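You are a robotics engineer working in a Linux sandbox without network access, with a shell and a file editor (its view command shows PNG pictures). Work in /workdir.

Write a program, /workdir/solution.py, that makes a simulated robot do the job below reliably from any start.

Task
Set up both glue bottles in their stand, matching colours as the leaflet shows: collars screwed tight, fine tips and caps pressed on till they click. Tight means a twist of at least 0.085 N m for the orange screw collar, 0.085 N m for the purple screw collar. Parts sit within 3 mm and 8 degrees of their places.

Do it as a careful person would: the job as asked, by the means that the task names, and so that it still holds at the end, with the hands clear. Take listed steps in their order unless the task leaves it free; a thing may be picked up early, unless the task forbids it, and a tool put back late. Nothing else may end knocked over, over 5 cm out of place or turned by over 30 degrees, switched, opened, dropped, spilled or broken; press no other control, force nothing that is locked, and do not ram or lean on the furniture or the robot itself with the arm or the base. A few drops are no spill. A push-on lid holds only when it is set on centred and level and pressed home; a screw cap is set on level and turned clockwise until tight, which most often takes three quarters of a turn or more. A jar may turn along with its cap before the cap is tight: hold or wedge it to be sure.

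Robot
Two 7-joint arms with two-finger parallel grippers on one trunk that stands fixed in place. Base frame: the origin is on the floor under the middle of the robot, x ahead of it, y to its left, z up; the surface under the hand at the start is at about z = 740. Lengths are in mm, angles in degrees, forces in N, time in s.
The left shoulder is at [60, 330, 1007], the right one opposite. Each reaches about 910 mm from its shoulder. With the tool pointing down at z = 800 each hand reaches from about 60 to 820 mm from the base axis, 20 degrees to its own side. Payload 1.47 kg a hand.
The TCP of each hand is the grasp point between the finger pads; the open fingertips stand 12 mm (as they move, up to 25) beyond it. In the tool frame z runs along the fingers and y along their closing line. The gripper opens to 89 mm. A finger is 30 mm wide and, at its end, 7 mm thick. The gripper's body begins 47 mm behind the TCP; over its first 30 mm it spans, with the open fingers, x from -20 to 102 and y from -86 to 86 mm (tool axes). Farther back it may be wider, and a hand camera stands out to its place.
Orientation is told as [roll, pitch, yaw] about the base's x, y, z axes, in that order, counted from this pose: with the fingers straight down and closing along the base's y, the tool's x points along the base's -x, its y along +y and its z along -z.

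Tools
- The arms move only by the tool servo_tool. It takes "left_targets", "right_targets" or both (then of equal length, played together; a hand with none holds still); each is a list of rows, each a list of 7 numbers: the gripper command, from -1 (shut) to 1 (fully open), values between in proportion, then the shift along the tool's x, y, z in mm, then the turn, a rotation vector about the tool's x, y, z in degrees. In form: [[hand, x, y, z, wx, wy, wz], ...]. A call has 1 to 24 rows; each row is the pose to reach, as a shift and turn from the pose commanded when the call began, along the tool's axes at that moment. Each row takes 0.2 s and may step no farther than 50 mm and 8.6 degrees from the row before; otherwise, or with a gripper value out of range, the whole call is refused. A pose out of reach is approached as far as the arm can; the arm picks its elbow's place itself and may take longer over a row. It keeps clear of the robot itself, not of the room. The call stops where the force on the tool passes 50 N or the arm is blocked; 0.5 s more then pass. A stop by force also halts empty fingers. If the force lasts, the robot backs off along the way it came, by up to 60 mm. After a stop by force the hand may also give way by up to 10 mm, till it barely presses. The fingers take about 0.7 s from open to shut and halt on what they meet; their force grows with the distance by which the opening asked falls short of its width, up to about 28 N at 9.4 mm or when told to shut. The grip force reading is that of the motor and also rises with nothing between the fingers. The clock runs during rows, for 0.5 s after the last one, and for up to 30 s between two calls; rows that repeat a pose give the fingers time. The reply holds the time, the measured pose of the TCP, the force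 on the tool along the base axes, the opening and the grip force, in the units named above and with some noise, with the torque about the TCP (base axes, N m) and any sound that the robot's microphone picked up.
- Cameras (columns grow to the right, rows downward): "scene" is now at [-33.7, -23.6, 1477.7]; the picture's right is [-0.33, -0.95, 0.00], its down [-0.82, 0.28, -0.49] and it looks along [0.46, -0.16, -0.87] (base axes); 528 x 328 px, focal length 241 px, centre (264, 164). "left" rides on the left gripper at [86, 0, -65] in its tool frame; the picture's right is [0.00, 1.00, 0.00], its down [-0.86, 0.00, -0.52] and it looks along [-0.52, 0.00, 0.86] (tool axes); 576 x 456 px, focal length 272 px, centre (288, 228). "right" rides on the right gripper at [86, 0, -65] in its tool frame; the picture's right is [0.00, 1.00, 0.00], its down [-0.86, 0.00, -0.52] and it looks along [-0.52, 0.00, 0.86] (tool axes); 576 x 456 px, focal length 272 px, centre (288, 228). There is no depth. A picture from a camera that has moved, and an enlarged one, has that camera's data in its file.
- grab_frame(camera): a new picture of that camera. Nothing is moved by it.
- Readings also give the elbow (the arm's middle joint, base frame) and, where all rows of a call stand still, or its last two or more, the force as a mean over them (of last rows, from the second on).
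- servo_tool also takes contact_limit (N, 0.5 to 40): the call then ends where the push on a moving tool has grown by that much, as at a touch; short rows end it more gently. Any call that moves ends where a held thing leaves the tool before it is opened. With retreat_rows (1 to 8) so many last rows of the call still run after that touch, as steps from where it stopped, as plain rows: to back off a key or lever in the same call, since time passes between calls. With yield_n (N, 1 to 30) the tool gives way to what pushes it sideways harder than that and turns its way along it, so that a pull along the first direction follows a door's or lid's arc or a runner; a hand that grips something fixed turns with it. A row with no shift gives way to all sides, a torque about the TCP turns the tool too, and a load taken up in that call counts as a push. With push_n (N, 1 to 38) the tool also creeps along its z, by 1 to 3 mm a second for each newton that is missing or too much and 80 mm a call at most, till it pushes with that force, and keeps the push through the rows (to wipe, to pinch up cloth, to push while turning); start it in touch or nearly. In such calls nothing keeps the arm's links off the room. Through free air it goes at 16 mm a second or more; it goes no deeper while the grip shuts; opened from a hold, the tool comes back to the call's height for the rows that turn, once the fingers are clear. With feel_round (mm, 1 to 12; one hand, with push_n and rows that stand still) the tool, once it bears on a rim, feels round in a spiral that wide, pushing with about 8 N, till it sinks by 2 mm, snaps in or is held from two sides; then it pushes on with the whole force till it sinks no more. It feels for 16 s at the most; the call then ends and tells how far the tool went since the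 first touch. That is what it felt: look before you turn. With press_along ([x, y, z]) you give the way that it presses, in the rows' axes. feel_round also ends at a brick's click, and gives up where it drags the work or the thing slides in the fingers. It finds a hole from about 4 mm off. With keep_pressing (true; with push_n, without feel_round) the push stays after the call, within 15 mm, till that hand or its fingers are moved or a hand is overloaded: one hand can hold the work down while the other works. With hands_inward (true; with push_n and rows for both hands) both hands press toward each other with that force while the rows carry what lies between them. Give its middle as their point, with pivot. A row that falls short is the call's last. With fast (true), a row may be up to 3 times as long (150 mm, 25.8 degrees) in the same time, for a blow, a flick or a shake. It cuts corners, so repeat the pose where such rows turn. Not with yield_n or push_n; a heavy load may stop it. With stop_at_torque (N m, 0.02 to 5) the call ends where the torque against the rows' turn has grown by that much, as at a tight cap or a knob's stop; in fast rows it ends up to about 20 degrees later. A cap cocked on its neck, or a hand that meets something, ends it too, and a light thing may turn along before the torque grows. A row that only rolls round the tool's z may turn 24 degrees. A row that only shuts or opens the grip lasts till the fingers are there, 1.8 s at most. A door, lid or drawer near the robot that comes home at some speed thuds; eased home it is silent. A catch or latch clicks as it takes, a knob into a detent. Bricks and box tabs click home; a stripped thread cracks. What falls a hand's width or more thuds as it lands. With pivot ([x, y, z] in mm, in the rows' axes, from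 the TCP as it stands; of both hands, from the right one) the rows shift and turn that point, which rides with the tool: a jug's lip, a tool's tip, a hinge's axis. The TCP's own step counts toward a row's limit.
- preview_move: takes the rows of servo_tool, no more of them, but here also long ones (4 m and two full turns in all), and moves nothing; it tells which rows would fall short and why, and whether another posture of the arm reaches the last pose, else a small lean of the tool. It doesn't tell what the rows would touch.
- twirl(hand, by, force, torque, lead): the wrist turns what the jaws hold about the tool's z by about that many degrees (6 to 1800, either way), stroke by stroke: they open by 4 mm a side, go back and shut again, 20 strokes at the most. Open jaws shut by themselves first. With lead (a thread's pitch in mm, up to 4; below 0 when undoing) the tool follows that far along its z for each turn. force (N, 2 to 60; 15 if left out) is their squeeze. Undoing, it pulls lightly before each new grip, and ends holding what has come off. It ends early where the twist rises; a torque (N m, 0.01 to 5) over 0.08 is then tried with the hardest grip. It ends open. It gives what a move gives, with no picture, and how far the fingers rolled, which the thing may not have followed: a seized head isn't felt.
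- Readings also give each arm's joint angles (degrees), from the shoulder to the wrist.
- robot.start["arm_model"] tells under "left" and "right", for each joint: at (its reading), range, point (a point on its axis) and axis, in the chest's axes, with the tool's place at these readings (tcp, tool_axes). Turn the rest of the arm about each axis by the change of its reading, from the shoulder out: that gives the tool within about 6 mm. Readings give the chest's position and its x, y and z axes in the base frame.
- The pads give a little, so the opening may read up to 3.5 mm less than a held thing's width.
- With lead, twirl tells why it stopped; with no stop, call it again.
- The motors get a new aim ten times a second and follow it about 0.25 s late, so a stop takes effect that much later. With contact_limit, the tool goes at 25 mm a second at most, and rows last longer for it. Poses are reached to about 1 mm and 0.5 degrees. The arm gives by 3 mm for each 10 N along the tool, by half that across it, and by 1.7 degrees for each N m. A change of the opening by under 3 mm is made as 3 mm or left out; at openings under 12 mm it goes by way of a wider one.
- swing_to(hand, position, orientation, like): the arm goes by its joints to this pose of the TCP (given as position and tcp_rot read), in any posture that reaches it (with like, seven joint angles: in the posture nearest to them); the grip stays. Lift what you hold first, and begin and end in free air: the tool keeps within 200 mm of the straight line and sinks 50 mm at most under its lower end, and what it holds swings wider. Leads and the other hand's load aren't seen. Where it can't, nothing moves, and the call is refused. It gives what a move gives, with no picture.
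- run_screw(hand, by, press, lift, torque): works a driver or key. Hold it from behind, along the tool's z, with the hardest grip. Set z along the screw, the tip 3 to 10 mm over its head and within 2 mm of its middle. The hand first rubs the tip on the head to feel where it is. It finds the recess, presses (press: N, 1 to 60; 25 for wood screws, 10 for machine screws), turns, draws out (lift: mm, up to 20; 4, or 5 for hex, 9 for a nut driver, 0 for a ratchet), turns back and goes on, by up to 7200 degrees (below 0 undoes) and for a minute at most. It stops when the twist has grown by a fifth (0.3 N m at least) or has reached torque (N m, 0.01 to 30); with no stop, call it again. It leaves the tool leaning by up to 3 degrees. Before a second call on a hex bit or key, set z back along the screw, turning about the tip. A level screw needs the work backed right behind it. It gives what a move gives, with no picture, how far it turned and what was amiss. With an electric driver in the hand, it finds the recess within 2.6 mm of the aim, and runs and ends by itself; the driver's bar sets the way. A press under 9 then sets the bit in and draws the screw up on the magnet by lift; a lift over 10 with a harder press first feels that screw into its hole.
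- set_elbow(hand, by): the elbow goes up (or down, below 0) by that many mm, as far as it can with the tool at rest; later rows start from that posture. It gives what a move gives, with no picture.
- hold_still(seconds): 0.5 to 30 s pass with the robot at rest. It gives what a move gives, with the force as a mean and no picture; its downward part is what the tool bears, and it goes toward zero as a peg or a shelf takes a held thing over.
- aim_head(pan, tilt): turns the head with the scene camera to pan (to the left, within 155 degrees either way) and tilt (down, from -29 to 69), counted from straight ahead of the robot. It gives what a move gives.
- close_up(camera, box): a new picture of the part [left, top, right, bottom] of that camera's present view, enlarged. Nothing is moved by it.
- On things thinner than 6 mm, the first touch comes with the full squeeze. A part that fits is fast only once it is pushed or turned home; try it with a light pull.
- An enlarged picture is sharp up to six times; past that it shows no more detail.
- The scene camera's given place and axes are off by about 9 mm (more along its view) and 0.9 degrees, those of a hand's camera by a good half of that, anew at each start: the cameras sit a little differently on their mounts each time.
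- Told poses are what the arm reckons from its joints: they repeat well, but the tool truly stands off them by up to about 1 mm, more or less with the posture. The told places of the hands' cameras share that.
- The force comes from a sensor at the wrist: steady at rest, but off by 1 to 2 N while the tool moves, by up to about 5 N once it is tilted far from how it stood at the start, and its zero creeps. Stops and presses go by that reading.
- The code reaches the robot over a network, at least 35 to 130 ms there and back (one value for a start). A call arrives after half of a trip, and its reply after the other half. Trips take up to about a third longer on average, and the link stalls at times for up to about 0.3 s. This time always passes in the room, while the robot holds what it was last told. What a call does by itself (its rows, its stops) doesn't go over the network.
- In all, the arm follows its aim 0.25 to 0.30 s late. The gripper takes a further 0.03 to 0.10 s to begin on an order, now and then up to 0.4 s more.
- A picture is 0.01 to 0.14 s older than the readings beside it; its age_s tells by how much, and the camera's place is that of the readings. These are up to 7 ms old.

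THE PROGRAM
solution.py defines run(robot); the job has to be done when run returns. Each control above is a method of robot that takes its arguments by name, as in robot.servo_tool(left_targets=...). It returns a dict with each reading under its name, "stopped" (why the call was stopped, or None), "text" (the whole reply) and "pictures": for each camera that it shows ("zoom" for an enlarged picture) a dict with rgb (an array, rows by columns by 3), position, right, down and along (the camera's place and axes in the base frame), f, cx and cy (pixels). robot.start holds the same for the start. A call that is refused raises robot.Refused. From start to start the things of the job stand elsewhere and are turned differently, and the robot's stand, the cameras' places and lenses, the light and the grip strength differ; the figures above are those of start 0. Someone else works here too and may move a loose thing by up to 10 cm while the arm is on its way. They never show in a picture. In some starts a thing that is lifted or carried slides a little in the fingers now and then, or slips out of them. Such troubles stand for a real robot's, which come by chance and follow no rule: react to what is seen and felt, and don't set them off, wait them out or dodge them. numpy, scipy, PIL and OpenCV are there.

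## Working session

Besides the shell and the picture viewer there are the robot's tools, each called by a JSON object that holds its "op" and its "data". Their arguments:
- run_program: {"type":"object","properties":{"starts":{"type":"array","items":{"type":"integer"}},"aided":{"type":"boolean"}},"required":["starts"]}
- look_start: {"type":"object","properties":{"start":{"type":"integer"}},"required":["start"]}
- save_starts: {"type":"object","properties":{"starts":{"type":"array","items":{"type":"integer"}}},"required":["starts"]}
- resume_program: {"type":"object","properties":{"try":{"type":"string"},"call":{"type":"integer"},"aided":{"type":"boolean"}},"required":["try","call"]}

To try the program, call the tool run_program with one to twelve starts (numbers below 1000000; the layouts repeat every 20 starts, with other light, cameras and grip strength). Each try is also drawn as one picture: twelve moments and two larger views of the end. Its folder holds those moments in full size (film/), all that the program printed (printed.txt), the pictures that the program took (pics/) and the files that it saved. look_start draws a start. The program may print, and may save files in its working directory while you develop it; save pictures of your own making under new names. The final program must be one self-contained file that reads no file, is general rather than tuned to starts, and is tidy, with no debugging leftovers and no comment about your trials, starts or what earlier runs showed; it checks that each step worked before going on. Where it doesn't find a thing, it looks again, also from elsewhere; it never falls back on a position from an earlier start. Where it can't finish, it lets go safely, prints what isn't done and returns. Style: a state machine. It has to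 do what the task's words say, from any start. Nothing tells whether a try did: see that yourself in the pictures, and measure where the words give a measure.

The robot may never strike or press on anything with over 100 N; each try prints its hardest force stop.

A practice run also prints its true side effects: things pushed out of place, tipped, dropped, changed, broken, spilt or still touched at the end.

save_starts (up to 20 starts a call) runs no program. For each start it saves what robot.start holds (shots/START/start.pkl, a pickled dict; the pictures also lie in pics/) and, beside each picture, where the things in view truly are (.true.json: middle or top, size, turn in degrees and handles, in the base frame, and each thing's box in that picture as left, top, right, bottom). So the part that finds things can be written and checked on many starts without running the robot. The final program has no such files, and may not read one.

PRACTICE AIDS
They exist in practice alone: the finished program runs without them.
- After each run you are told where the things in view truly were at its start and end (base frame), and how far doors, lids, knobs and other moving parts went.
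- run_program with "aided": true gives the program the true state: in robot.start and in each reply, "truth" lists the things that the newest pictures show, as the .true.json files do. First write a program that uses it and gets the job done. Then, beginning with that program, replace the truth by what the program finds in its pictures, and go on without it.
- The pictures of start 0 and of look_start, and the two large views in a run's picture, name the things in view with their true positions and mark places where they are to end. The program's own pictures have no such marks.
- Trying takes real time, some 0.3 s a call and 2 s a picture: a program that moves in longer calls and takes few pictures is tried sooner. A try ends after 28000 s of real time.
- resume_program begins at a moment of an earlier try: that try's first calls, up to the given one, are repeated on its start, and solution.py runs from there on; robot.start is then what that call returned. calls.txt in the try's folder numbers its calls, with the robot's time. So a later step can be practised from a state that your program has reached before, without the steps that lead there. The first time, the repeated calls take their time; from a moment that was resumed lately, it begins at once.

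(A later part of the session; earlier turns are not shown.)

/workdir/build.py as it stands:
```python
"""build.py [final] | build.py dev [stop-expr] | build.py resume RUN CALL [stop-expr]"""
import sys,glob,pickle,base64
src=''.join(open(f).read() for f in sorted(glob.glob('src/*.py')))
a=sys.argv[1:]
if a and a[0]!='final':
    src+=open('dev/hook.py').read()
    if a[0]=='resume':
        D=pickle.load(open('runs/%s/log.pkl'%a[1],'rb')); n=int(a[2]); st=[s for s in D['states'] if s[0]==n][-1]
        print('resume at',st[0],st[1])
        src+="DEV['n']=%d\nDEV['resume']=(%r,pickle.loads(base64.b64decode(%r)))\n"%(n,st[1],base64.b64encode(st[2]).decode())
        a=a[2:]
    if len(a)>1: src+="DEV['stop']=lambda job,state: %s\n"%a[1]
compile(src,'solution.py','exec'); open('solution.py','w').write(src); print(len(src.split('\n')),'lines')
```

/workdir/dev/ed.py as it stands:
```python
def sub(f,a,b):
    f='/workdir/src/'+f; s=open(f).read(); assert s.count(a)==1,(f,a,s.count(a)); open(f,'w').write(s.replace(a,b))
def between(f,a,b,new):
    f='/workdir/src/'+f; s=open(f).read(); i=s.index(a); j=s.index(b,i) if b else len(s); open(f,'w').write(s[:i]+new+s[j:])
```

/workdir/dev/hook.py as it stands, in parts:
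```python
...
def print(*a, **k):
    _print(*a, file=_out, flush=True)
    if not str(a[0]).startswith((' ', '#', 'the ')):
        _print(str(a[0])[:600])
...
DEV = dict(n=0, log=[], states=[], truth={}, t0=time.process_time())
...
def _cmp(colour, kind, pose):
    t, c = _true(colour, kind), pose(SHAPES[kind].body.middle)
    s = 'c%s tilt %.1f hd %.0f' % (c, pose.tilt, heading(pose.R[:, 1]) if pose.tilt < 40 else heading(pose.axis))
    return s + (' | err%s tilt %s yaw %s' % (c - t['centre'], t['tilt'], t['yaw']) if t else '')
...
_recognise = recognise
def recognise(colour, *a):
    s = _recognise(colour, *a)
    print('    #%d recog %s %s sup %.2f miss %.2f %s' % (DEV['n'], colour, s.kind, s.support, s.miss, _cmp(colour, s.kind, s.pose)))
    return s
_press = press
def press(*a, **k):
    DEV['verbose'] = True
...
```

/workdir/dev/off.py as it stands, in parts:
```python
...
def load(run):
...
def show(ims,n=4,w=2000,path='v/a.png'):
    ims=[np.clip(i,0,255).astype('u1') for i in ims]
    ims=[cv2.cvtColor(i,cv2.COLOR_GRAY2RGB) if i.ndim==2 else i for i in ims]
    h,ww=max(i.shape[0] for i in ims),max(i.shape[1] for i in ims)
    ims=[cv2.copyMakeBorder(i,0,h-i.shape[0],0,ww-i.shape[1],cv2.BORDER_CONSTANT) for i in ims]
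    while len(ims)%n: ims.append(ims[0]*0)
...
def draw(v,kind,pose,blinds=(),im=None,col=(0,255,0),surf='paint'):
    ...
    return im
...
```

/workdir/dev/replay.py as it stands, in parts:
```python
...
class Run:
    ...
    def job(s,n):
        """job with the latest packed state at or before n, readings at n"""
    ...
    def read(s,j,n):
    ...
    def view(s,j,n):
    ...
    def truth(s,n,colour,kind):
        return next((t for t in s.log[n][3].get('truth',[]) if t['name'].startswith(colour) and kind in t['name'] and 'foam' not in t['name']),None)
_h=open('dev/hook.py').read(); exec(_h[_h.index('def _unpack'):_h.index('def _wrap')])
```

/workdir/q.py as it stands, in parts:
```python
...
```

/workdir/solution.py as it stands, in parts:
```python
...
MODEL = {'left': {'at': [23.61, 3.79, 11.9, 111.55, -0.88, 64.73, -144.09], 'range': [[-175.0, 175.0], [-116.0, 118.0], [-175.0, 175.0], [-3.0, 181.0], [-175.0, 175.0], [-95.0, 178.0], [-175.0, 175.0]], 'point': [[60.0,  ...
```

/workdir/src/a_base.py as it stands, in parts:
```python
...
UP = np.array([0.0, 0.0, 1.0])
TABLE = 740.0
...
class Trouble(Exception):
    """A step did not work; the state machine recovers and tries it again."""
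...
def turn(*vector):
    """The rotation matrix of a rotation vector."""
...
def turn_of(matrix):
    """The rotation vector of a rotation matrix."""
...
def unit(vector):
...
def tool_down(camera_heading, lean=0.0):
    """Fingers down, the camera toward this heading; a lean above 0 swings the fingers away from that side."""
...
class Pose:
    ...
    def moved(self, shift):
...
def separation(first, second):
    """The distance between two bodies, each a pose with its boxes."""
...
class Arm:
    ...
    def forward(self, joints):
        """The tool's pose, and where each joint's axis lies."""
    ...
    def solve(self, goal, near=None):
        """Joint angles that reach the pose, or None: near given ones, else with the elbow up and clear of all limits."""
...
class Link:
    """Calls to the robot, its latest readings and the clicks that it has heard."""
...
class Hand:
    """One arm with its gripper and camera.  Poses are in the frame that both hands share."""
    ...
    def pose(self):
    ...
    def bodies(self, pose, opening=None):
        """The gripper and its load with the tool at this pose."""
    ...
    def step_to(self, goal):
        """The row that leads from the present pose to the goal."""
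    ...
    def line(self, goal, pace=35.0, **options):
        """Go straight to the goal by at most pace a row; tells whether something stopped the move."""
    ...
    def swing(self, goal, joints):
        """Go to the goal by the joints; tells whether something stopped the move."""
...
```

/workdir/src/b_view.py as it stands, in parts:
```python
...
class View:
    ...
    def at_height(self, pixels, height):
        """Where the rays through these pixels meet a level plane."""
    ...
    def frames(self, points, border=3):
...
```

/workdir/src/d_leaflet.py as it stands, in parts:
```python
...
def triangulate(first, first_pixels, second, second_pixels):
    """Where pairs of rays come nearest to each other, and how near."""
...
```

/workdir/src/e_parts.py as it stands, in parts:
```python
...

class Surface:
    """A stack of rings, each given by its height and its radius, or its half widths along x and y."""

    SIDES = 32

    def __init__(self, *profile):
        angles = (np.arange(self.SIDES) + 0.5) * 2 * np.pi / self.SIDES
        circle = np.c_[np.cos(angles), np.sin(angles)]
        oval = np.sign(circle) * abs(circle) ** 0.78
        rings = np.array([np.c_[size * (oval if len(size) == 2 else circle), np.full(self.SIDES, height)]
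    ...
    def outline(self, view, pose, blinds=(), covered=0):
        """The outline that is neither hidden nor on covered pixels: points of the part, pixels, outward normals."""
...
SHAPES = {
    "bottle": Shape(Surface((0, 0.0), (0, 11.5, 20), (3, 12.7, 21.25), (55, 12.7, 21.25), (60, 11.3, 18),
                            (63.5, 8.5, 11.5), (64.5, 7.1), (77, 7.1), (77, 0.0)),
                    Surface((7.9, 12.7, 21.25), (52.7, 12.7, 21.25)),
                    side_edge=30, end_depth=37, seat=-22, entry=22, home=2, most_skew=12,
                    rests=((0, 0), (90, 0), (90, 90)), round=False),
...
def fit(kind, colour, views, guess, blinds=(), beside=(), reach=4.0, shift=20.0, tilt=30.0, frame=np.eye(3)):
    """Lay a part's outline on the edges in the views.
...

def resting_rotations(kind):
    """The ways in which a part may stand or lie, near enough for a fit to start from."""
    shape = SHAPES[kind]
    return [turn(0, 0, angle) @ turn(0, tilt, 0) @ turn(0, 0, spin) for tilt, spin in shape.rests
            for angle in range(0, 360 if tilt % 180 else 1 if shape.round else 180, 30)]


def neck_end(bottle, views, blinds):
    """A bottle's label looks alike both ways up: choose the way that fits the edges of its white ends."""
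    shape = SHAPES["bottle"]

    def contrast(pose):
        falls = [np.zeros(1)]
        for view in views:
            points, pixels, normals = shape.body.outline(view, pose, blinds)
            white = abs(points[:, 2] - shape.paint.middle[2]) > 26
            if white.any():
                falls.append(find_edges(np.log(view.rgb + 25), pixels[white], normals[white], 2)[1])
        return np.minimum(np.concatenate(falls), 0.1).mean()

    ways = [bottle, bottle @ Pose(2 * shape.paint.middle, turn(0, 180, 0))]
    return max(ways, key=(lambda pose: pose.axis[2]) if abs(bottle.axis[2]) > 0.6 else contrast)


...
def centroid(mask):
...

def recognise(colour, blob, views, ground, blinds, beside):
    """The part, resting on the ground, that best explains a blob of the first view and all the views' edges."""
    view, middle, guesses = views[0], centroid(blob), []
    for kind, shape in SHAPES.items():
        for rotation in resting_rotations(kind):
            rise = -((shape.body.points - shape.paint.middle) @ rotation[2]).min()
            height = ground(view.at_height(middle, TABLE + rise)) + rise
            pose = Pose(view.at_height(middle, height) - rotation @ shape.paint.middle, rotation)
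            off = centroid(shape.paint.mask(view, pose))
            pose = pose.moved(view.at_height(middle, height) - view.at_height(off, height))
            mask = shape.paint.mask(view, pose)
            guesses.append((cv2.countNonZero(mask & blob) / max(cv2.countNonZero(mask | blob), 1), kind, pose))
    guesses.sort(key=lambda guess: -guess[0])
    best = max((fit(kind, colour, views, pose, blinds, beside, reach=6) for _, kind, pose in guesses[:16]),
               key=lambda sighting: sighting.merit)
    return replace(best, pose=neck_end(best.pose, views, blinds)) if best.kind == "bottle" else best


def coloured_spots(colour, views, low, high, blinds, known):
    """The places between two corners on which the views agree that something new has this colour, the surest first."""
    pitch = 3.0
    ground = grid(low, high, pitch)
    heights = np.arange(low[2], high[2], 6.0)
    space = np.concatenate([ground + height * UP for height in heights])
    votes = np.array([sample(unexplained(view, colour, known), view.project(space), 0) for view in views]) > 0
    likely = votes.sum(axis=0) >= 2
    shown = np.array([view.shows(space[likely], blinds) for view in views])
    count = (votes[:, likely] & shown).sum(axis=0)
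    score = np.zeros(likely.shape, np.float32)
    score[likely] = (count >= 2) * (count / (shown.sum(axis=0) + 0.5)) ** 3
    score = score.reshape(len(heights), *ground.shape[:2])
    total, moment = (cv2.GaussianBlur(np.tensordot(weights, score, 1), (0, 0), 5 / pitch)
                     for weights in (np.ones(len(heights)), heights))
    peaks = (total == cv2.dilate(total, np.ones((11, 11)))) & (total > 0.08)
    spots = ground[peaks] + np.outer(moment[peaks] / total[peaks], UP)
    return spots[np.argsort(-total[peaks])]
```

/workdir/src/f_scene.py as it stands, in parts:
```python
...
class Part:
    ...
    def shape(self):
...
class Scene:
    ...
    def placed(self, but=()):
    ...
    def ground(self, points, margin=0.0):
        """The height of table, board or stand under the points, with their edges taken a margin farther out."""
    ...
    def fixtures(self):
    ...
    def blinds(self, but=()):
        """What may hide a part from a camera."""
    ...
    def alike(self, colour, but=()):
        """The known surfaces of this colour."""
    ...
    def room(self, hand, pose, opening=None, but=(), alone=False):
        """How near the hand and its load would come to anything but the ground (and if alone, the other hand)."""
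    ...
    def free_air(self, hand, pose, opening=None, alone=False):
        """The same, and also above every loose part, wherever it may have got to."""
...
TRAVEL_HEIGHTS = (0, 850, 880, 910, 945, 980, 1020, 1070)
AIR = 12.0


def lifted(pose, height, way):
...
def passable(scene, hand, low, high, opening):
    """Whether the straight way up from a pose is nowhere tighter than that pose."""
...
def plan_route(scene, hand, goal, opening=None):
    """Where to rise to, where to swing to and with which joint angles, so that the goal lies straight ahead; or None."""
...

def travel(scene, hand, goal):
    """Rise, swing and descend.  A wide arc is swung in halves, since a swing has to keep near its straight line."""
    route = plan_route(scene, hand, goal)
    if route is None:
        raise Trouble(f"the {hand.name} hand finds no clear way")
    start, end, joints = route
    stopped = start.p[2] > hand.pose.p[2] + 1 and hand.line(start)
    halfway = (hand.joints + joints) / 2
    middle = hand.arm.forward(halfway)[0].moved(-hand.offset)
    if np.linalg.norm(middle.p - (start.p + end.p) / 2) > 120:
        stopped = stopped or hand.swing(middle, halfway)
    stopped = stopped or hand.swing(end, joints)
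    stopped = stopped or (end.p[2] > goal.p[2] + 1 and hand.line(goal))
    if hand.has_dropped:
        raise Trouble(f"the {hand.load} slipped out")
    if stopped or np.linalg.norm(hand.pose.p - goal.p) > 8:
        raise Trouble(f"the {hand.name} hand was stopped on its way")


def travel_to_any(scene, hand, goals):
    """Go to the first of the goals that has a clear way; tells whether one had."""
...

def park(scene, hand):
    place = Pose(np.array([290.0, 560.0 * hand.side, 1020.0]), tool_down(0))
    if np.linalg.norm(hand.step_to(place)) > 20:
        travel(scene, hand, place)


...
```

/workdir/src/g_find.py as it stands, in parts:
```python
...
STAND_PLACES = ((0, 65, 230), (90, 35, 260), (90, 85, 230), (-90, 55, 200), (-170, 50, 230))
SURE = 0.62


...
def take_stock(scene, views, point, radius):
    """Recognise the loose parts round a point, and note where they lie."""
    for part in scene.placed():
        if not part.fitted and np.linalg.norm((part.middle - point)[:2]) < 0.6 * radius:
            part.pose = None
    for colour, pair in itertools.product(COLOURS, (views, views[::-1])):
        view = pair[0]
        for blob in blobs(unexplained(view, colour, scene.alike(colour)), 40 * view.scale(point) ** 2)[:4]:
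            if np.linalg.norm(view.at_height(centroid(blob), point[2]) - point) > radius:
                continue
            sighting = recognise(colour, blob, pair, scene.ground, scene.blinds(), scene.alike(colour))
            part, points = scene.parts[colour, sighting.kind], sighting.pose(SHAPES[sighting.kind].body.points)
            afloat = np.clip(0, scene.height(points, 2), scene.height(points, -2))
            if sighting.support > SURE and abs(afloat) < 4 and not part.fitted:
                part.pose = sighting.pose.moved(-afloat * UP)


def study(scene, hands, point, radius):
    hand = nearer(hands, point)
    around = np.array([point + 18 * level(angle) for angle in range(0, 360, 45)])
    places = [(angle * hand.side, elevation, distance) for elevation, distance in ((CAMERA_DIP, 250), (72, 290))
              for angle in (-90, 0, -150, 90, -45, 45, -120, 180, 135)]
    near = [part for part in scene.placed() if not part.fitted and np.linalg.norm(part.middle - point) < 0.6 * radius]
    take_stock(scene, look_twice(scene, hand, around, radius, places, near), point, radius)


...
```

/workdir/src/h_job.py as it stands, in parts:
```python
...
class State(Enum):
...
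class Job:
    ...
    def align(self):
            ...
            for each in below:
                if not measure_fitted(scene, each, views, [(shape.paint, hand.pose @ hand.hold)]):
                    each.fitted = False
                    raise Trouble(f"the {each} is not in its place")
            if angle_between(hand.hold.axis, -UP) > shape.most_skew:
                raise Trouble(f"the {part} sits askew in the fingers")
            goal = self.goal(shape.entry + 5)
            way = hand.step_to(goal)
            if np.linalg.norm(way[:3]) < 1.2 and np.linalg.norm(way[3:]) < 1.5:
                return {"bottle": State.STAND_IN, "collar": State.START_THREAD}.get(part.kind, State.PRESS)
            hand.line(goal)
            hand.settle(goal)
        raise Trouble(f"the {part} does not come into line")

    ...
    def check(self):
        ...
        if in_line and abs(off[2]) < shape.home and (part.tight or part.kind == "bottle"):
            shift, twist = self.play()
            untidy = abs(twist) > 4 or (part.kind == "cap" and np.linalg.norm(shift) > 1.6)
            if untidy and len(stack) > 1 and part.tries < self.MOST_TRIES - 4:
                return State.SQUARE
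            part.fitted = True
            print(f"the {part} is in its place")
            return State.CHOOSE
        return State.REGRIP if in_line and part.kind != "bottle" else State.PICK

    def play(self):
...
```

```bash
cd /workdir && cat src/a_base.py > solution.py && cat >> solution.py <<'E'
def run(robot):
    link = Link(robot)
    h = Hand(link, 'left'); j0 = np.array([25.1, -4.4, 1.0, 149.5, 0.1, 34.9, -163.0]); j1 = np.array([42.68, -15.65, 0.0, 157.62, 83.62, 31.57, 59.97])
    for j in (j0, j1):
        t, a = link.readings['time'], h.joints
        h.swing(h.arm.forward(j)[0], j)
        print(round(link.readings['time'] - t, 2), round(0.7 + 0.02 * abs(j - a).max(), 2), link.readings['left_position'], link.readings['text'][-300:])
E
```

```text
(no output)
```

{"op": "run_program", "data": {"starts": [79], "aided": true}}

```text
start 79: the program ran to its end; ended at 7 s after 2 calls; force stops 0; side effects: none; picture: runs/034_start79/film.png
truly, at the start (base frame, mm): orange label glue bottle middle [509.0, -158.0, 787.0], turned 162.0 degrees; purple label glue bottle middle [506.0, 115.0, 787.0], turned -29.0 degrees; orange screw collar middle [282.0, -20.0, 761.0], turned 29.0 degrees; orange fine tip middle [413.0, 232.0, 756.0], turned -160.0 degrees; orange tall cap middle [213.0, -149.0, 747.0], turned 141.0 degrees; purple screw collar middle [278.0, -135.0, 761.0], turned 66.0 degrees; purple fine tip middle [397.0, -335.0, 747.0], turned 168.0 degrees; purple tall cap middle [411.0, 164.0, 756.0], turned 1.0 degrees; glue bottle stand middle [430.0, -20.0, 763.0], turned -90.0 degrees; glue parts board middle [395.0, -20.0, 749.0], turned -90.0 degrees; glue bottle leaflet middle [674.0, -12.0, 873.0], turned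 -97.0 degrees; foam sticker f middle [540.0, -523.0, 754.0], turned -90.0 degrees; red foam heart middle [537.0, -589.0, 754.0], turned -90.0 degrees
truly, at the end (base frame, mm): orange label glue bottle middle [509.0, -158.0, 787.0], turned 162.0 degrees; purple label glue bottle middle [506.0, 115.0, 787.0], turned -29.0 degrees; orange screw collar middle [282.0, -20.0, 761.0], turned 29.0 degrees; orange fine tip middle [413.0, 232.0, 756.0], turned -160.0 degrees; orange tall cap middle [213.0, -149.0, 747.0], turned 141.0 degrees; purple screw collar middle [278.0, -135.0, 761.0], turned 66.0 degrees; purple fine tip middle [397.0, -335.0, 747.0], turned 168.0 degrees; purple tall cap middle [411.0, 164.0, 756.0], turned 1.0 degrees; glue parts board middle [395.0, -20.0, 749.0], turned -90.0 degrees; glue bottle stand middle [430.0, -20.0, 763.0], turned -90.0 degrees; glue bottle leaflet middle [674.0, -12.0, 873.0], turned -97.0 degrees; foam sticker f middle [540.0, -523.0, 754.0], turned -90.0 degrees; red foam heart middle [537.0, -589.0, 754.0], turned -90.0 degrees
1.6 1.46 [388.2, 169.7, 819.8] 01, 0.01, 0.01]
right_finger_gap: 88.7
right_gripper_force: 0.1
right_joint angles: [-60.5, -39.8, 29.2, 123.4, 18.3, 92.5, 143.6]
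right_elbow: [6.9, -184.9, 1261.0]
chest position: [0.2, 0.2, 1006.9]
chest axes: [[1.0, 0.0001, 0.0], [-0.0001, 1.0, 0.0], [0.0, 0.0, 1.0]]
head pan, tilt: [-7.0, 60.1]
5.1 5.17 [304.3, 17.5, 879.6] : [-0.01, -0.01, 0.01]
right_finger_gap: 88.7
right_gripper_force: 0.1
right_joint angles: [-60.5, -39.8, 29.2, 123.4, 18.3, 92.5, 143.6]
right_elbow: [6.9, -184.9, 1261.0]
chest position: [0.2, 0.1, 1006.9]
chest axes: [[1.0, 0.0, 0.0], [0.0, 1.0, 0.0], [0.0, 0.0, 1.0]]
head pan, tilt: [-7.0, 60.1]
```

```bash
cd /workdir && ls runs/034_start79/film
```

```text
00_0s.png
01_0s.png
02_0s.png
03_7s.png
04_7s.png
05_7s.png
06_7s.png
07_7s.png
08_7s.png
09_7s.png
10_7s.png
11_7s.png
```

```bash
cd /workdir && cat src/a_base.py > solution.py && cat >> solution.py <<'E'
def run(robot):
    link = Link(robot)
    link.readings.setdefault('arm_model', MODEL)
    h = Hand(link, 'left'); j0 = h.joints; j1 = np.array([42.68, -15.65, 0.0, 157.62, 83.62, 31.57, 59.97])
    def go(s):
        j = j0 + s * (j1 - j0); t, a = link.readings['time'], h.joints
        h.swing(h.arm.forward(j)[0], j)
        return round(link.readings['time'] - t - 0.7 - 0.02 * abs(j - a).max(), 2)
    for s in (0.2, 0.3, 0.4, 0.5, 0.6, 0.7, 0.8, 0.9, 1.0):
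        e = go(s)
        st = [(t['centre'], t['tilt']) for t in link.readings['truth'] if 'stand' in t['name']]
        print(s, 'excess', e, st, h.joints)
        if st and st[0][1]: break
        print('   back', [go(x) for x in np.arange(s - 0.1, -0.01, -0.1)])
E
python - <<'E'
import pickle
D=pickle.load(open('/workdir/runs/030_start79/log.pkl','rb'))
open('/workdir/solution.py','a').write('MODEL = %r\n'%D['start']['arm_model'])
E
```

```text
(no output)
```

{"op": "resume_program", "data": {"try": "030_start79", "call": 931, "aided": true}}

```text
start 79: the program ran to its end; ended at 1611 s after 43 calls; force stops 0; side effects: gb purple cap is still touched; picture: runs/035_start79/film.png
truly, at the start (base frame, mm): orange label glue bottle middle [509.0, -158.0, 787.0], turned 162.0 degrees; purple label glue bottle middle [506.0, 115.0, 787.0], turned -29.0 degrees; orange screw collar middle [282.0, -20.0, 761.0], turned 29.0 degrees; orange fine tip middle [413.0, 232.0, 756.0], turned -160.0 degrees; orange tall cap middle [213.0, -149.0, 747.0], turned 141.0 degrees; purple screw collar middle [278.0, -135.0, 761.0], turned 66.0 degrees; purple fine tip middle [397.0, -335.0, 747.0], turned 168.0 degrees; purple tall cap middle [411.0, 164.0, 756.0], turned 1.0 degrees; glue bottle stand middle [430.0, -20.0, 763.0], turned -90.0 degrees; glue parts board middle [395.0, -20.0, 749.0], turned -90.0 degrees; glue bottle leaflet middle [674.0, -12.0, 873.0], turned -97.0 degrees; foam sticker f middle [540.0, -523.0, 754.0], turned -90.0 degrees; red foam heart middle [537.0, -589.0, 754.0], turned -90.0 degrees
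truly, at the end (base frame, mm): orange label glue bottle middle [429.0, 15.0, 796.0], turned -98.0 degrees; purple label glue bottle middle [430.0, -64.0, 799.0], turned 88.0 degrees; orange screw collar middle [428.0, 17.0, 834.0], turned -25.0 degrees; orange tall cap middle [429.0, 21.0, 865.0], turned 128.0 degrees; purple screw collar middle [429.0, -62.0, 838.0], turned 29.0 degrees; purple tall cap middle [299.0, 1.0, 872.0], turned 68.0 degrees; glue parts board middle [395.0, -20.0, 749.0], turned -90.0 degrees; glue bottle stand middle [430.0, -27.0, 767.0], turned -89.0 degrees; glue bottle leaflet middle [674.0, -12.0, 873.0], turned -97.0 degrees; red foam heart middle [537.0, -589.0, 754.0], turned -90.0 degrees; foam sticker f middle [540.0, -523.0, 754.0], turned -90.0 degrees; foam sticker o middle [540.0, -655.0, 754.0], turned -90.0 degrees; foam sticker c middle [618.0, -589.0, 754.0], turned -90.0 degrees; foam sticker p middle [618.0, -523.0, 754.0], turned -90.0 degrees; foam sticker n middle [618.0, -655.0, 754.0], turned -90.0 degrees
0.2 excess 0.11 [([430.0, -20.0, 763.0], 0)] [  22.9   -6.6    6.4  150.7   17.7   34.9 -119.3]
   back [np.float64(0.17), np.float64(0.06)]
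0.3 excess 0.16 [([430.0, -20.0, 763.0], 0)] [ 23.5  -7.9   7.6 151.8  26.6  34.4 -97.1]
   back [np.float64(0.17), np.float64(0.06), np.float64(0.15)]
0.4 excess 0.03 [([430.0, -20.0, 763.0], 0)] [ 30.1  -8.9   2.3 152.6  33.9  34.  -74.1]
   back [np.float64(0.16), np.float64(0.15), np.float64(0.04), np.float64(0.14)]
0.5 excess 0.09 [([430.0, -20.0, 763.0], 0)] [ 30.6 -10.1   3.7 153.5  42.7  33.6 -52.2]
   back [np.float64(0.07), np.float64(0.15), np.float64(0.04), np.float64(0.24), np.float64(0.14)]
0.6 excess 0.03 [([430.0, -20.0, 763.0], 0)] [ 31.2 -11.1   4.7 154.1  50.8  33.7 -29.6]
   back [np.float64(0.16), np.float64(0.04), np.float64(0.35), np.float64(0.04), np.float64(0.14), np.float64(0.23)]
0.7 excess 0.1 [([430.0, -20.0, 763.0], 0)] [ 35.5 -12.3   2.  155.1  59.   33.   -7.3]
   back [np.float64(0.16), np.float64(0.14), np.float64(0.04), np.float64(0.14), np.float64(0.05), np.float64(0.14), np.float64(0.03)]
0.8 excess 0.35 [([430.0, -19.0, 763.0], 0)] [ 36.2 -13.5   3.  155.8  66.7  33.   15.8]
   back [np.float64(0.25), np.float64(0.36), np.float64(0.05), np.float64(0.15), np.float64(0.06), np.float64(0.14), np.float64(0.24), np.float64(0.14)]
0.9 excess 0.5 [([430.0, -27.0, 767.0], 3)] [ 37.9 -14.5   3.1 156.8  75.8  32.4  37.3]
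```

```bash
cd /workdir && cat > t13.py <<'E'
exec(open('dev/off.py').read()); exec(open('dev/replay.py').read())
R=Run('030_start79'); n=935; j=R.job(n-1); sc=j.scene; a=R.log[n][2]; h=j.hands[0]
j0=h.joints; j1=np.array(a['like'])
S=np.linspace(0,1,11)
for name,mask in (('rows: J1-6, cols: J7',[0,0,0,0,0,0,1]),('rows: J1-4, cols: J5-7',[0,0,0,0,1,1,1]),('rows: others, cols: J5',[0,0,0,0,1,0,0])):
    print(name); m=np.array(mask)
    for s in S:
        print('%.1f'%s,' '.join('%3.0f'%sc.room(h,h.arm.forward(j0+(s*(1-m)+u*m)*(j1-j0))[0].moved(-h.offset)) for u in S))
print('cartesian: straight position, slerp')
A,B=h.arm.forward(j0)[0],h.arm.forward(j1)[0]
for e in (0.7,0.8,0.9,1):
    B=h.arm.forward(j0+e*(j1-j0))[0]; v=turn_of(A.R.T@B.R); ang=np.linalg.norm(v)
    for w in (v,v*(ang-360)/ang):
        print(e,w.round(),' '.join('%3.0f'%sc.room(h,Pose(A.p+s*(B.p-A.p)-h.offset,A.R@turn(*w*s))) for s in S))
E
python t13.py
```

```text
rows: J1-6, cols: J7
0.0  40  40  40  40  40  36  37  37  40  40  40
0.1  40  40  40  40  40  29  34  40  40  40  40
0.2  40  40  40  40  40  29  32  40  40  40  40
0.3  40  40  40  40  40  33  34  40  40  40  40
0.4  40  40  40  40  40  39  39  40  40  40  40
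0.5  40  40  40  40  40  40  40  40  40  40  40
0.6  40  40  40  40  40  40  40  40  40  40  40
0.7  40  40  40  40  40  40  40  40  40  40  40
0.8  40  40  40  40  40  40  40  40  40  40  40
0.9  40  40  40  40  40  40  40  40  40  40  40
1.0  40  40  40  40  40  40  40  40  40  40  40
rows: J1-4, cols: J5-7
0.0  40  40  40  40  40  40  40  40  40  24  15
0.1  40  40  40  40  40  40  40  40  40  29  10
0.2  40  40  40  40  40  40  40  40  39  32  12
0.3  40  40  40  40  40  40  40  40  40  36  22
0.4  40  40  40  40  40  40  40  40  40  40  32
0.5  40  40  40  40  40  40  40  40  40  40  40
0.6  40  40  40  40  40  40  40  40  40  40  40
0.7  40  40  40  40  40  40  40  40  40  40  40
0.8  40  40  40  40  40  40  40  40  40  40  40
0.9  40  40  40  40  40  40  40  40  40  40  40
1.0  40  40  40  40  40  40  40  40  40  40  40
rows: others, cols: J5
0.0  40  40  40  40  40  40  40  40  40  31  22
0.1  40  40  40  40  40  40  40  40  39  31  20
0.2  40  40  40  40  40  40  40  40  39  31  22
0.3  40  40  40  40  40  40  40  40  40  34  27
0.4  40  40  40  40  40  40  40  40  40  40  35
0.5  40  40  40  39  40  40  40  40  40  40  40
0.6  30  31  33  36  40  40  40  40  40  40  40
0.7  33  34  35  37  40  40  40  40  40  40  40
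0.8  40  40  40  40  40  40  40  40  40  40  40
0.9  40  40  40  40  40  40  40  40  40  40  40
1.0  40  40  40  40  40  40  40  40  40  40  40
cartesian: straight position, slerp
0.7 [  3. -47. 160.]  40  40  40  40  40  40  40  40  40  40  40
0.7 [  -4.   55. -185.]  40  40  40  40  40  40  33  31  38  40  40
0.8 [ 13. -45. 132.]  40  40  40  40  40  40  40  40  40  40  40
0.8 [ -20.   71. -207.]  40  40  40  40  40  25  20  28  38  40  40
0.9 [ 23. -42. 104.]  40  40  40  40  40  40  40  40  40  40  40
0.9 [ -48.   90. -223.]  40  40  40  40  25   2  12  28  40  40  40
1 [ 32. -37.  77.]  40  40  40  40  40  40  40  40  40  40  40
1 [ -94.  110. -227.]  40  40  40  28   0   0  10  31  40  40  40
```

```bash
cd /workdir && python q.py 030_start74 - 434 450 | cut -c1-150 && cat > t14.py <<'E'
exec(open('dev/off.py').read()); exec(open('dev/replay.py').read())
R=Run('030_start74'); j=R.job(448); sc=j.scene; h=j.hands[1]; arm=h.arm
goal=Pose(np.array([290.0, 560.0 * h.side, 1020.0]), tool_down(0)); here=h.pose
print(h.joints,here.p,'air',sc.free_air(h,here),'room',sc.room(h,here), [round(min(separation(b,o) for b in h.bodies(here)),1) for o in sc.fixtures()+h.other.bodies(h.other.pose)])
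for height, upright in itertools.product(TRAVEL_HEIGHTS, (False, True)):
    start, end = (lifted(pose, height, UP if upright else -pose.axis) for pose in (here, goal))
    first, last = arm.solve(start, h.joints), arm.solve(end)
    print(height,upright,first,'air %.0f'%sc.free_air(h,start),passable(sc,h,here,start,None),end=' ')
    if first is not None: print([int(sc.free_air(h,arm.forward(first+s*(last-first))[0].moved(-h.offset))) for s in np.linspace(0,1,15)],end='')
    print()
E
python t14.py
```

```text
434 servo l t747 [396 -162 770] [-2 27 177] g24.8 F[-0 -1 1] E[156 145 1219]
435 servo l t748 [396 -161 815] [-2 27 177] g24.8 F[-1 -1 1] E[148 165 1238]
436 servo l t750 [364 -162 880] [-2 27 177] g24.8 F[-0 -0 0] E[125 195 1264]
437 swing l t751 [581 -59 880] [0 0 180] g24.8 F[-0 -1 0] E[243 194 1198]
438 servo l t752 [578 -59 876] [0 0 180] g24.8 F[-0 -1 1] E[243 194 1199]
439 servo r t754 [290 -560 1020] [-0 0 -180] g44.9 F[0 -0 0] E[-14 -261 1287]
440 swing r t755 [567 -428 1025] [-16 -16 156] g44.9 F[0 -0 0] E[197 -377 1267]
441 swing r t758 [640 -121 891] [-0 -45 135] g44.9 F[0 -0 0] E[348 -301 1077]
442 close l t758 [579 -59 876] [0 0 180] g24.8 F[-1 -1 1] E[243 194 1198]
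443 close r t758 [640 -121 891] [-0 -45 135] g44.9 F[0 -0 0] E[348 -301 1077]
444 servo l t759 [579 -59 865] [0 0 180] g24.8 F[-0 -1 1] E[246 192 1194]
445 servo l t760 [580 -59 865] [0 0 180] g24.8 F[-0 -1 1] E[246 192 1194]
446 servo l t761 [580 -59 864] [0 0 180] g24.8 F[-0 -0 0] E[246 192 1194]
447 close l t761 [580 -59 864] [0 0 180] g24.8 F[-0 -0 0] E[246 192 1194]
448 close r t761 [640 -121 891] [-0 -45 135] g44.9 F[0 -0 0] E[348 -301 1077]
449 servo r t762 [642 -126 894] [0 -45 135] g44.9 F[0 -0 0] E[355 -304 1037]
450 servo l t764 [580 -59 936] [0 0 180] g24.8 F[-0 -1 1] E[239 198 1205]
[  5.7  66.3   0.5  33.   34.8 108.7  54. ] [ 640.06 -120.91  890.94] air 9.672339294171698 room 9.672339294171698 [40.0, 40.0, 40.0, 33.0, 9.7, 40.0]
0 False [  5.7  66.3   0.5  33.   34.8 108.7  54. ] air 10 True [9, 39, 40, 40, 40, 40, 40, 40, 40, 40, 40, 40, 40, 40, 40]
0 True [  5.7  66.3   0.5  33.   34.8 108.7  54. ] air 10 True [9, 39, 40, 40, 40, 40, 40, 40, 40, 40, 40, 40, 40, 40, 40]
850 False [  5.7  66.3   0.5  33.   34.8 108.7  54. ] air 10 True [9, 39, 40, 40, 40, 40, 40, 40, 40, 40, 40, 40, 40, 40, 40]
850 True [  5.7  66.3   0.5  33.   34.8 108.7  54. ] air 10 True [9, 39, 40, 40, 40, 40, 40, 40, 40, 40, 40, 40, 40, 40, 40]
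880 False [  5.7  66.3   0.5  33.   34.8 108.7  54. ] air 10 True [9, 39, 40, 40, 40, 40, 40, 40, 40, 40, 40, 40, 40, 40, 40]
880 True [  5.7  66.3   0.5  33.   34.8 108.7  54. ] air 10 True [9, 39, 40, 40, 40, 40, 40, 40, 40, 40, 40, 40, 40, 40, 40]
910 False None air 19 True 
910 True [  5.51  68.     0.5   27.03  35.57 112.27  56.39] air 6 False [5, 39, 40, 40, 40, 40, 40, 40, 40, 40, 40, 40, 40, 40, 40]
945 False None air 26 True 
945 True None air 2 False 
980 False None air 22 True 
980 True None air 2 False 
1020 False None air 18 True 
1020 True None air 6 False 
1070 False None air 22 True 
1070 True None air 11 False 
```

```bash
cd /workdir && cat > t15.py <<'E'
exec(open('dev/off.py').read()); exec(open('dev/replay.py').read())
out={}
for d in sorted(glob.glob('runs/029*')+glob.glob('runs/030*')):
    R=Run(d[5:])
    for n,name,_ in R.states:
        if name in('PRESS','STAND_IN','START_THREAD'):
            j=R.job(n); h=j.hand
            if h.hold is None or not h.load: continue
            o=h.other.bodies(h.other.pose)[0]
            out.setdefault(j.part.kind,[]).append((separation(h.bodies(j.goal(j.part.shape.entry+16))[0],o),separation(h.bodies(j.goal(0))[0],o)))
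for k,v in out.items():
    v=np.array(v); print(k,len(v),np.percentile(v[:,0],[0,10,25,50]),np.percentile(v[:,1],[0,10,25,50]))
E
python t15.py
```

```text
bottle 48 [17.66 26.87 27.51 28.21] [15.08 22.26 25.52 27.53]
collar 38 [11.9  14.7  15.2  16.24] [0.   0.78 1.71 4.79]
tip 37 [18.32 19.67 19.86 20.4 ] [ 9.76 11.89 12.24 12.83]
cap 35 [17.05 17.91 18.65 20.25] [2.89 4.36 4.9  7.14]
```

```bash
cd /workdir && python - <<'E'
exec(open('dev/ed.py').read())
# recognition
between('e_parts.py','def resting_rotations(kind):','def neck_end','''def resting_rotations(shape, tilt, spin):
    """The ways in which a part may rest at one tilt, near enough for a fit to start from."""
    return [turn(0, 0, angle) @ turn(0, tilt, 0) @ turn(0, 0, spin)
            for angle in range(0, 360 if tilt % 180 else 1 if shape.round else 180, 30)]


''')
between('e_parts.py','def recognise(','def coloured_spots','''def overlay(shape, rotation, view, blob, ground):
    """Rest a part on the ground so that it covers a blob: how well it does, and its pose."""
    middle = centroid(blob)
    rise = -((shape.body.points - shape.paint.middle) @ rotation[2]).min()
    height = ground(view.at_height(middle, TABLE + rise)) + rise
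    pose = Pose(view.at_height(middle, height) - rotation @ shape.paint.middle, rotation)
    pose = pose.moved(view.at_height(middle, height) - view.at_height(centroid(shape.paint.mask(view, pose)), height))
    mask = shape.paint.mask(view, pose)
    return cv2.countNonZero(mask & blob) / max(cv2.countNonZero(mask | blob), 1), pose


def recognise(colour, blob, views, ground, blinds, beside):
    """The parts that best explain a blob of the first view and all the views' edges, the best first."""
    guesses = []
    for kind, shape in SHAPES.items():
        for rest in shape.rests:
            overlays = [(*overlay(shape, rotation, views[0], blob, ground), kind)
                        for rotation in resting_rotations(shape, *rest)]
            guesses += sorted(overlays, key=lambda guess: -guess[0])[:4]
    guesses.sort(key=lambda guess: -guess[0])
    sightings = [fit(kind, colour, views, pose, blinds, beside, reach=6) for _, pose, kind in guesses[:18]]
    sightings.sort(key=lambda sighting: -sighting.merit)
    return [replace(each, pose=neck_end(each.pose, views, blinds)) if each.kind == "bottle" else each
            for each in sightings if each.merit > sightings[0].merit - 0.1 and each.support > SURE]


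''')
sub('g_find.py','SURE = 0.62\n','')
sub('e_parts.py','''class Surface:
    """A stack''','''SURE = 0.62     # the share of its outline that a part must show to be recognised


class Surface:
    """A stack''')
between('g_find.py','            sighting = recognise(colour, blob','\n\ndef study','''            for sighting in recognise(colour, blob, pair, scene.ground, scene.blinds(), scene.alike(colour)):
                part, points = scene.parts[colour, sighting.kind], sighting.pose(SHAPES[sighting.kind].body.points)
                afloat = np.clip(0, scene.height(points, 2), scene.height(points, -2))
                if abs(afloat) < 4 and not part.fitted:
                    part.pose = sighting.pose.moved(-afloat * UP)
                    break
''')
# swings
between('f_scene.py','def travel(scene, hand, goal):','    stopped = stopped or (end.p[2]','''def travel(scene, hand, goal):
    """Rise, swing and descend.  The swing is made in short pieces, which keep to the planned way."""
    route = plan_route(scene, hand, goal)
    if route is None:
        raise Trouble(f"the {hand.name} hand finds no clear way")
    start, end, last = route
    stopped = start.p[2] > hand.pose.p[2] + 1 and hand.line(start)
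    for joints in np.linspace(hand.joints, last, int(np.linalg.norm(last - hand.joints) / LONGEST_SWING) + 2)[1:-1]:
        stopped = stopped or hand.swing(hand.arm.forward(joints)[0].moved(-hand.offset), joints)
    stopped = stopped or hand.swing(end, last)
''')
sub('f_scene.py','AIR = 12.0\n','LONGEST_SWING = 80.0\nAIR = 12.0\n')
between('f_scene.py','def park(scene, hand):','\n\n# ----','''def back_out(scene, hand):
    """Take a short step to where there is most room."""
    steps = [hand.pose.moved(30 * unit(way[::-1])) for way in itertools.product((1, 0, -1), repeat=3)]
    hand.line(max((pose for pose in steps if hand.arm.solve(pose, hand.joints) is not None),
                  key=lambda pose: scene.free_air(hand, pose), default=hand.pose))


def park(scene, hand):
    place = Pose(np.array([290.0, 560.0 * hand.side, 1020.0]), tool_down(0))
    if np.linalg.norm(hand.step_to(place)) > 20 and not travel_to_any(scene, hand, [place]):
        back_out(scene, hand)
        travel(scene, hand, place)
''')
sub('h_job.py','''np.linalg.norm(way[3:]) < 1.5:
''','''np.linalg.norm(way[3:]) < 1.5:
                back_out(scene, observer)
''')
sub('h_job.py','''        return State.REGRIP if in_line and part.kind != "bottle" else State.PICK
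''','''        if in_line and part.kind != "bottle":
            return State.REGRIP
        return State.SQUARE if part.tight and part.kind != "bottle" else State.PICK
''')
h=open('dev/hook.py').read()
a=h.index('def recognise(colour, *a):'); b=h.index('_press = press')
h=h[:a]+'''def recognise(colour, *a):
    r = _recognise(colour, *a)
    for s in r[:1] or [None]:
        print('    #%d recog %s ' % (DEV['n'], colour) + ('%s sup %.2f miss %.2f %s' % (s.kind, s.support, s.miss, _cmp(colour, s.kind, s.pose)) if s else '-'))
    return r
'''+h[b:]
open('dev/hook.py','w').write(h)
E
grep -n "resting_rotations" *.py dev/*.py src/*.py | cut -c1-140
cat > t16.py <<'E'
"""replay every study() of recorded runs through take_stock and compare with the truth"""
exec(open('dev/off.py').read()); exec(open('dev/replay.py').read())
tot=miss=bad=0
for d in sorted(sum([glob.glob('runs/%s*'%a) for a in sys.argv[1:]],[])):
    R=Run(d[5:]); txt=open(d+'/dev.txt').read() if os.path.exists(d+'/dev.txt') else open(d+'/printed.txt').read()
    seen={}
    for n in sorted({int(m) for m in re.findall(r'#(\d+) recog',txt)}):
        m=max(k for k in R.files if k<n)
        nxt=[s for s in R.states if s[0]>=n]
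        j=R.job(n if [s for s in R.states if s[0]<=n][-1][1]!='SURVEY' else nxt[0][0])
        if j.scene.stand is None: continue
        for p in j.scene.parts.values():
            if not p.fitted: p.pose=None
        V=[R.view(j,m),R.view(j,n)]
        point=triangulate(V[0],V[0].size/2,V[1],V[1].size/2)[0]
        key=tuple((point/15).round()); seen[key]=seen.get(key,0)+1
        if seen[key]>2: continue
        take_stock(j.scene,V,point,85)
        for (c,k),p in j.scene.parts.items():
            t=R.truth(n,c,k) or R.truth(m,c,k)
            if p.fitted: continue
            if p.pose is not None:
                tot+=1; e=np.linalg.norm(p.pose(p.shape.body.middle)-t['centre']) if t else 999
                if e>3 or abs(p.pose.tilt-t['tilt'])>8: bad+=1; print(d[5:],n,'WRONG',p,'e %.1f tilt %.0f'%(e,p.pose.tilt),t and t['tilt'],p.middle.round(),flush=True)
            elif t and np.linalg.norm(np.array(t['centre'])-point)<25: miss+=1; print(d[5:],n,'MISSED',p,t['centre'],t['tilt'],flush=True)
print('found',tot,'wrong',bad,'missed',miss)
E
(timeout 570 python t16.py 029 > v/r29.txt 2>&1 & timeout 570 python t16.py 030 > v/r30.txt 2>&1; wait); cat v/r29.txt v/r30.txt
```

```text
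dev/sol_027.py:737:def resting_rotations(kind):
dev/sol_027.py:787:        for rotation in resting_rotations(kind):
src/e_parts.py:158:def resting_rotations(shape, tilt, spin):
src/e_parts.py:220:                        for rotation in resting_rotations(shape, *rest)]
029_start48 212 WRONG purple collar e 1.6 tilt 8 0 [294.  12. 763.]
found 236 wrong 1 missed 0
030_start61 191 WRONG purple tip e 999.0 tilt 81 None [464. 153. 757.]
030_start61 218 WRONG purple tip e 503.3 tilt 66 90 [463. 153. 759.]
030_start61 257 WRONG purple tip e 502.6 tilt 63 90 [463. 152. 760.]
030_start61 296 WRONG purple tip e 999.0 tilt 64 None [463. 151. 760.]
030_start62 187 WRONG purple tip e 15.1 tilt 101 90 [300.  36. 756.]
030_start67 366 WRONG orange tip e 198.4 tilt 92 82 [427. 149. 784.]
030_start76 86 WRONG orange bottle e 198.6 tilt 6 0 [ 722. -196.  773.]
030_start79 1030 MISSED purple collar [318.0, -85.0, 762.0] 90
030_start79 1034 WRONG purple collar e 125.8 tilt 176 90 [441. -80. 789.]
030_start79 1068 WRONG purple tip e 4.0 tilt 68 75 [ 318. -101.  759.]
030_start79 1072 MISSED purple collar [318.0, -85.0, 762.0] 90
030_start79 1072 MISSED purple tip [318.0, -109.0, 766.0] 75
030_start79 1110 MISSED purple collar [318.0, -85.0, 762.0] 90
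030_start79 1110 MISSED purple tip [318.0, -109.0, 766.0] 75
found 298 wrong 9 missed 5
```

```bash
cd /workdir && python - <<'E'
exec(open('dev/ed.py').read())
sub('g_find.py','''                if abs(afloat) < 4 and not part.fitted:
''','''                framed = all(each.frames(points).mean() > 0.75 for each in views)
                if framed and abs(afloat) < 4 and not part.fitted:
''')
E
sed -i "s/t and t\['tilt'\],p.middle.round()/t and t['tilt'],p.middle.round(),point.round()/" t16.py
(timeout 570 python t16.py 029 > v/r29.txt 2>&1 & timeout 570 python t16.py 030 > v/r30.txt 2>&1; wait); cat v/r29.txt v/r30.txt
```

```text
found 222 wrong 0 missed 0
030_start67 366 WRONG orange tip e 198.4 tilt 92 82 [427. 149. 784.] [400. 165. 773.]
030_start79 1030 MISSED purple collar [318.0, -85.0, 762.0] 90
030_start79 1034 WRONG purple collar e 125.8 tilt 176 90 [441. -80. 789.] [447. -81. 785.]
030_start79 1068 WRONG purple tip e 4.0 tilt 68 75 [ 318. -101.  759.] [319. -36. 772.]
030_start79 1072 MISSED purple collar [318.0, -85.0, 762.0] 90
030_start79 1072 MISSED purple tip [318.0, -109.0, 766.0] 75
030_start79 1110 MISSED purple collar [318.0, -85.0, 762.0] 90
030_start79 1110 MISSED purple tip [318.0, -109.0, 766.0] 75
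found 274 wrong 3 missed 5
```

```bash
cd /workdir && cat > t17.py <<'E'
exec(open('dev/off.py').read()); exec(open('dev/replay.py').read())
R=Run(sys.argv[1]); n=int(sys.argv[2]); m=max(k for k in R.files if k<n); j=R.job(n); sc=j.scene
for p in sc.parts.values():
    if not p.fitted: p.pose=None
V=[R.view(j,m),R.view(j,n)]; point=triangulate(V[0],V[0].size/2,V[1],V[1].size/2)[0]
take_stock(sc,V,point,85); ims=[]
for v in V:
    im=None
    for p in sc.placed():
        if not p.fitted: im=draw(v,p.kind,p.pose,sc.blinds(),im); print(p,len(p.shape.paint.outline(v,p.pose)[0]),len(p.shape.paint.outline(v,p.pose,sc.blinds(),sum(s.mask(v,q) for s,q in sc.alike(p.colour,[p])))[0]))
    ims.append(v.rgb if im is None else im)
show(ims,2)
E
python t17.py 030_start67 366
```

```text
orange tip 68 1
orange tip 71 11
```

View /workdir/v/a.png

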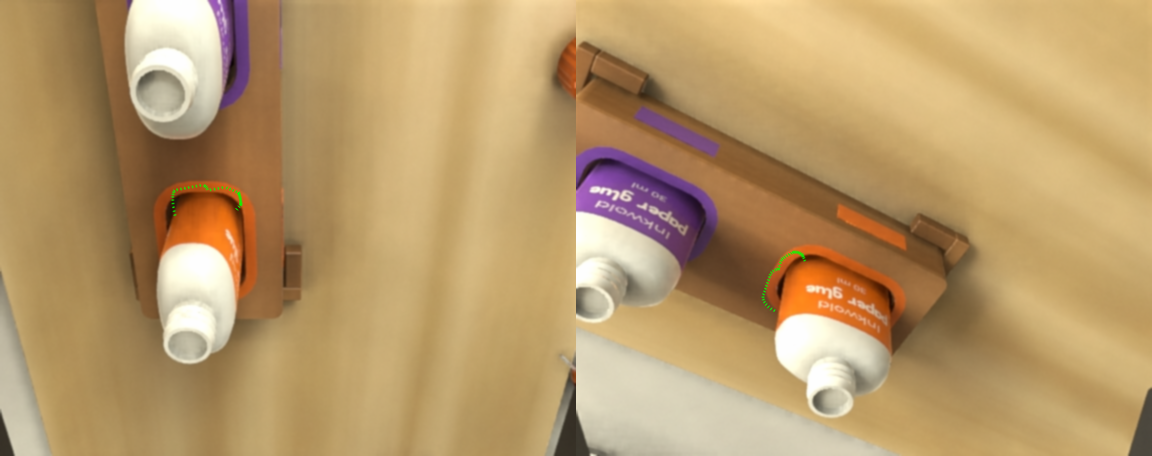

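```bash
cd /workdir && python - <<'E'
exec(open('dev/ed.py').read())
sub('e_parts.py','''    sightings.sort(key=lambda sighting: -sighting.merit)
''','''    masks = [SHAPES[each.kind].paint.mask(views[0], each.pose) for each in sightings]
    sightings = sorted((each for each, mask in zip(sightings, masks) if (mask & blob).sum() > 0.4 * mask.sum()),
                       key=lambda sighting: -sighting.merit)
''')
E
(timeout 570 python t16.py 029 > v/r29.txt 2>&1 & timeout 570 python t16.py 030 > v/r30.txt 2>&1; wait); cat v/r29.txt v/r30.txt | grep -v start79; python build.py dev
```

```text
found 222 wrong 0 missed 0
found 272 wrong 1 missed 5
1972 lines
```

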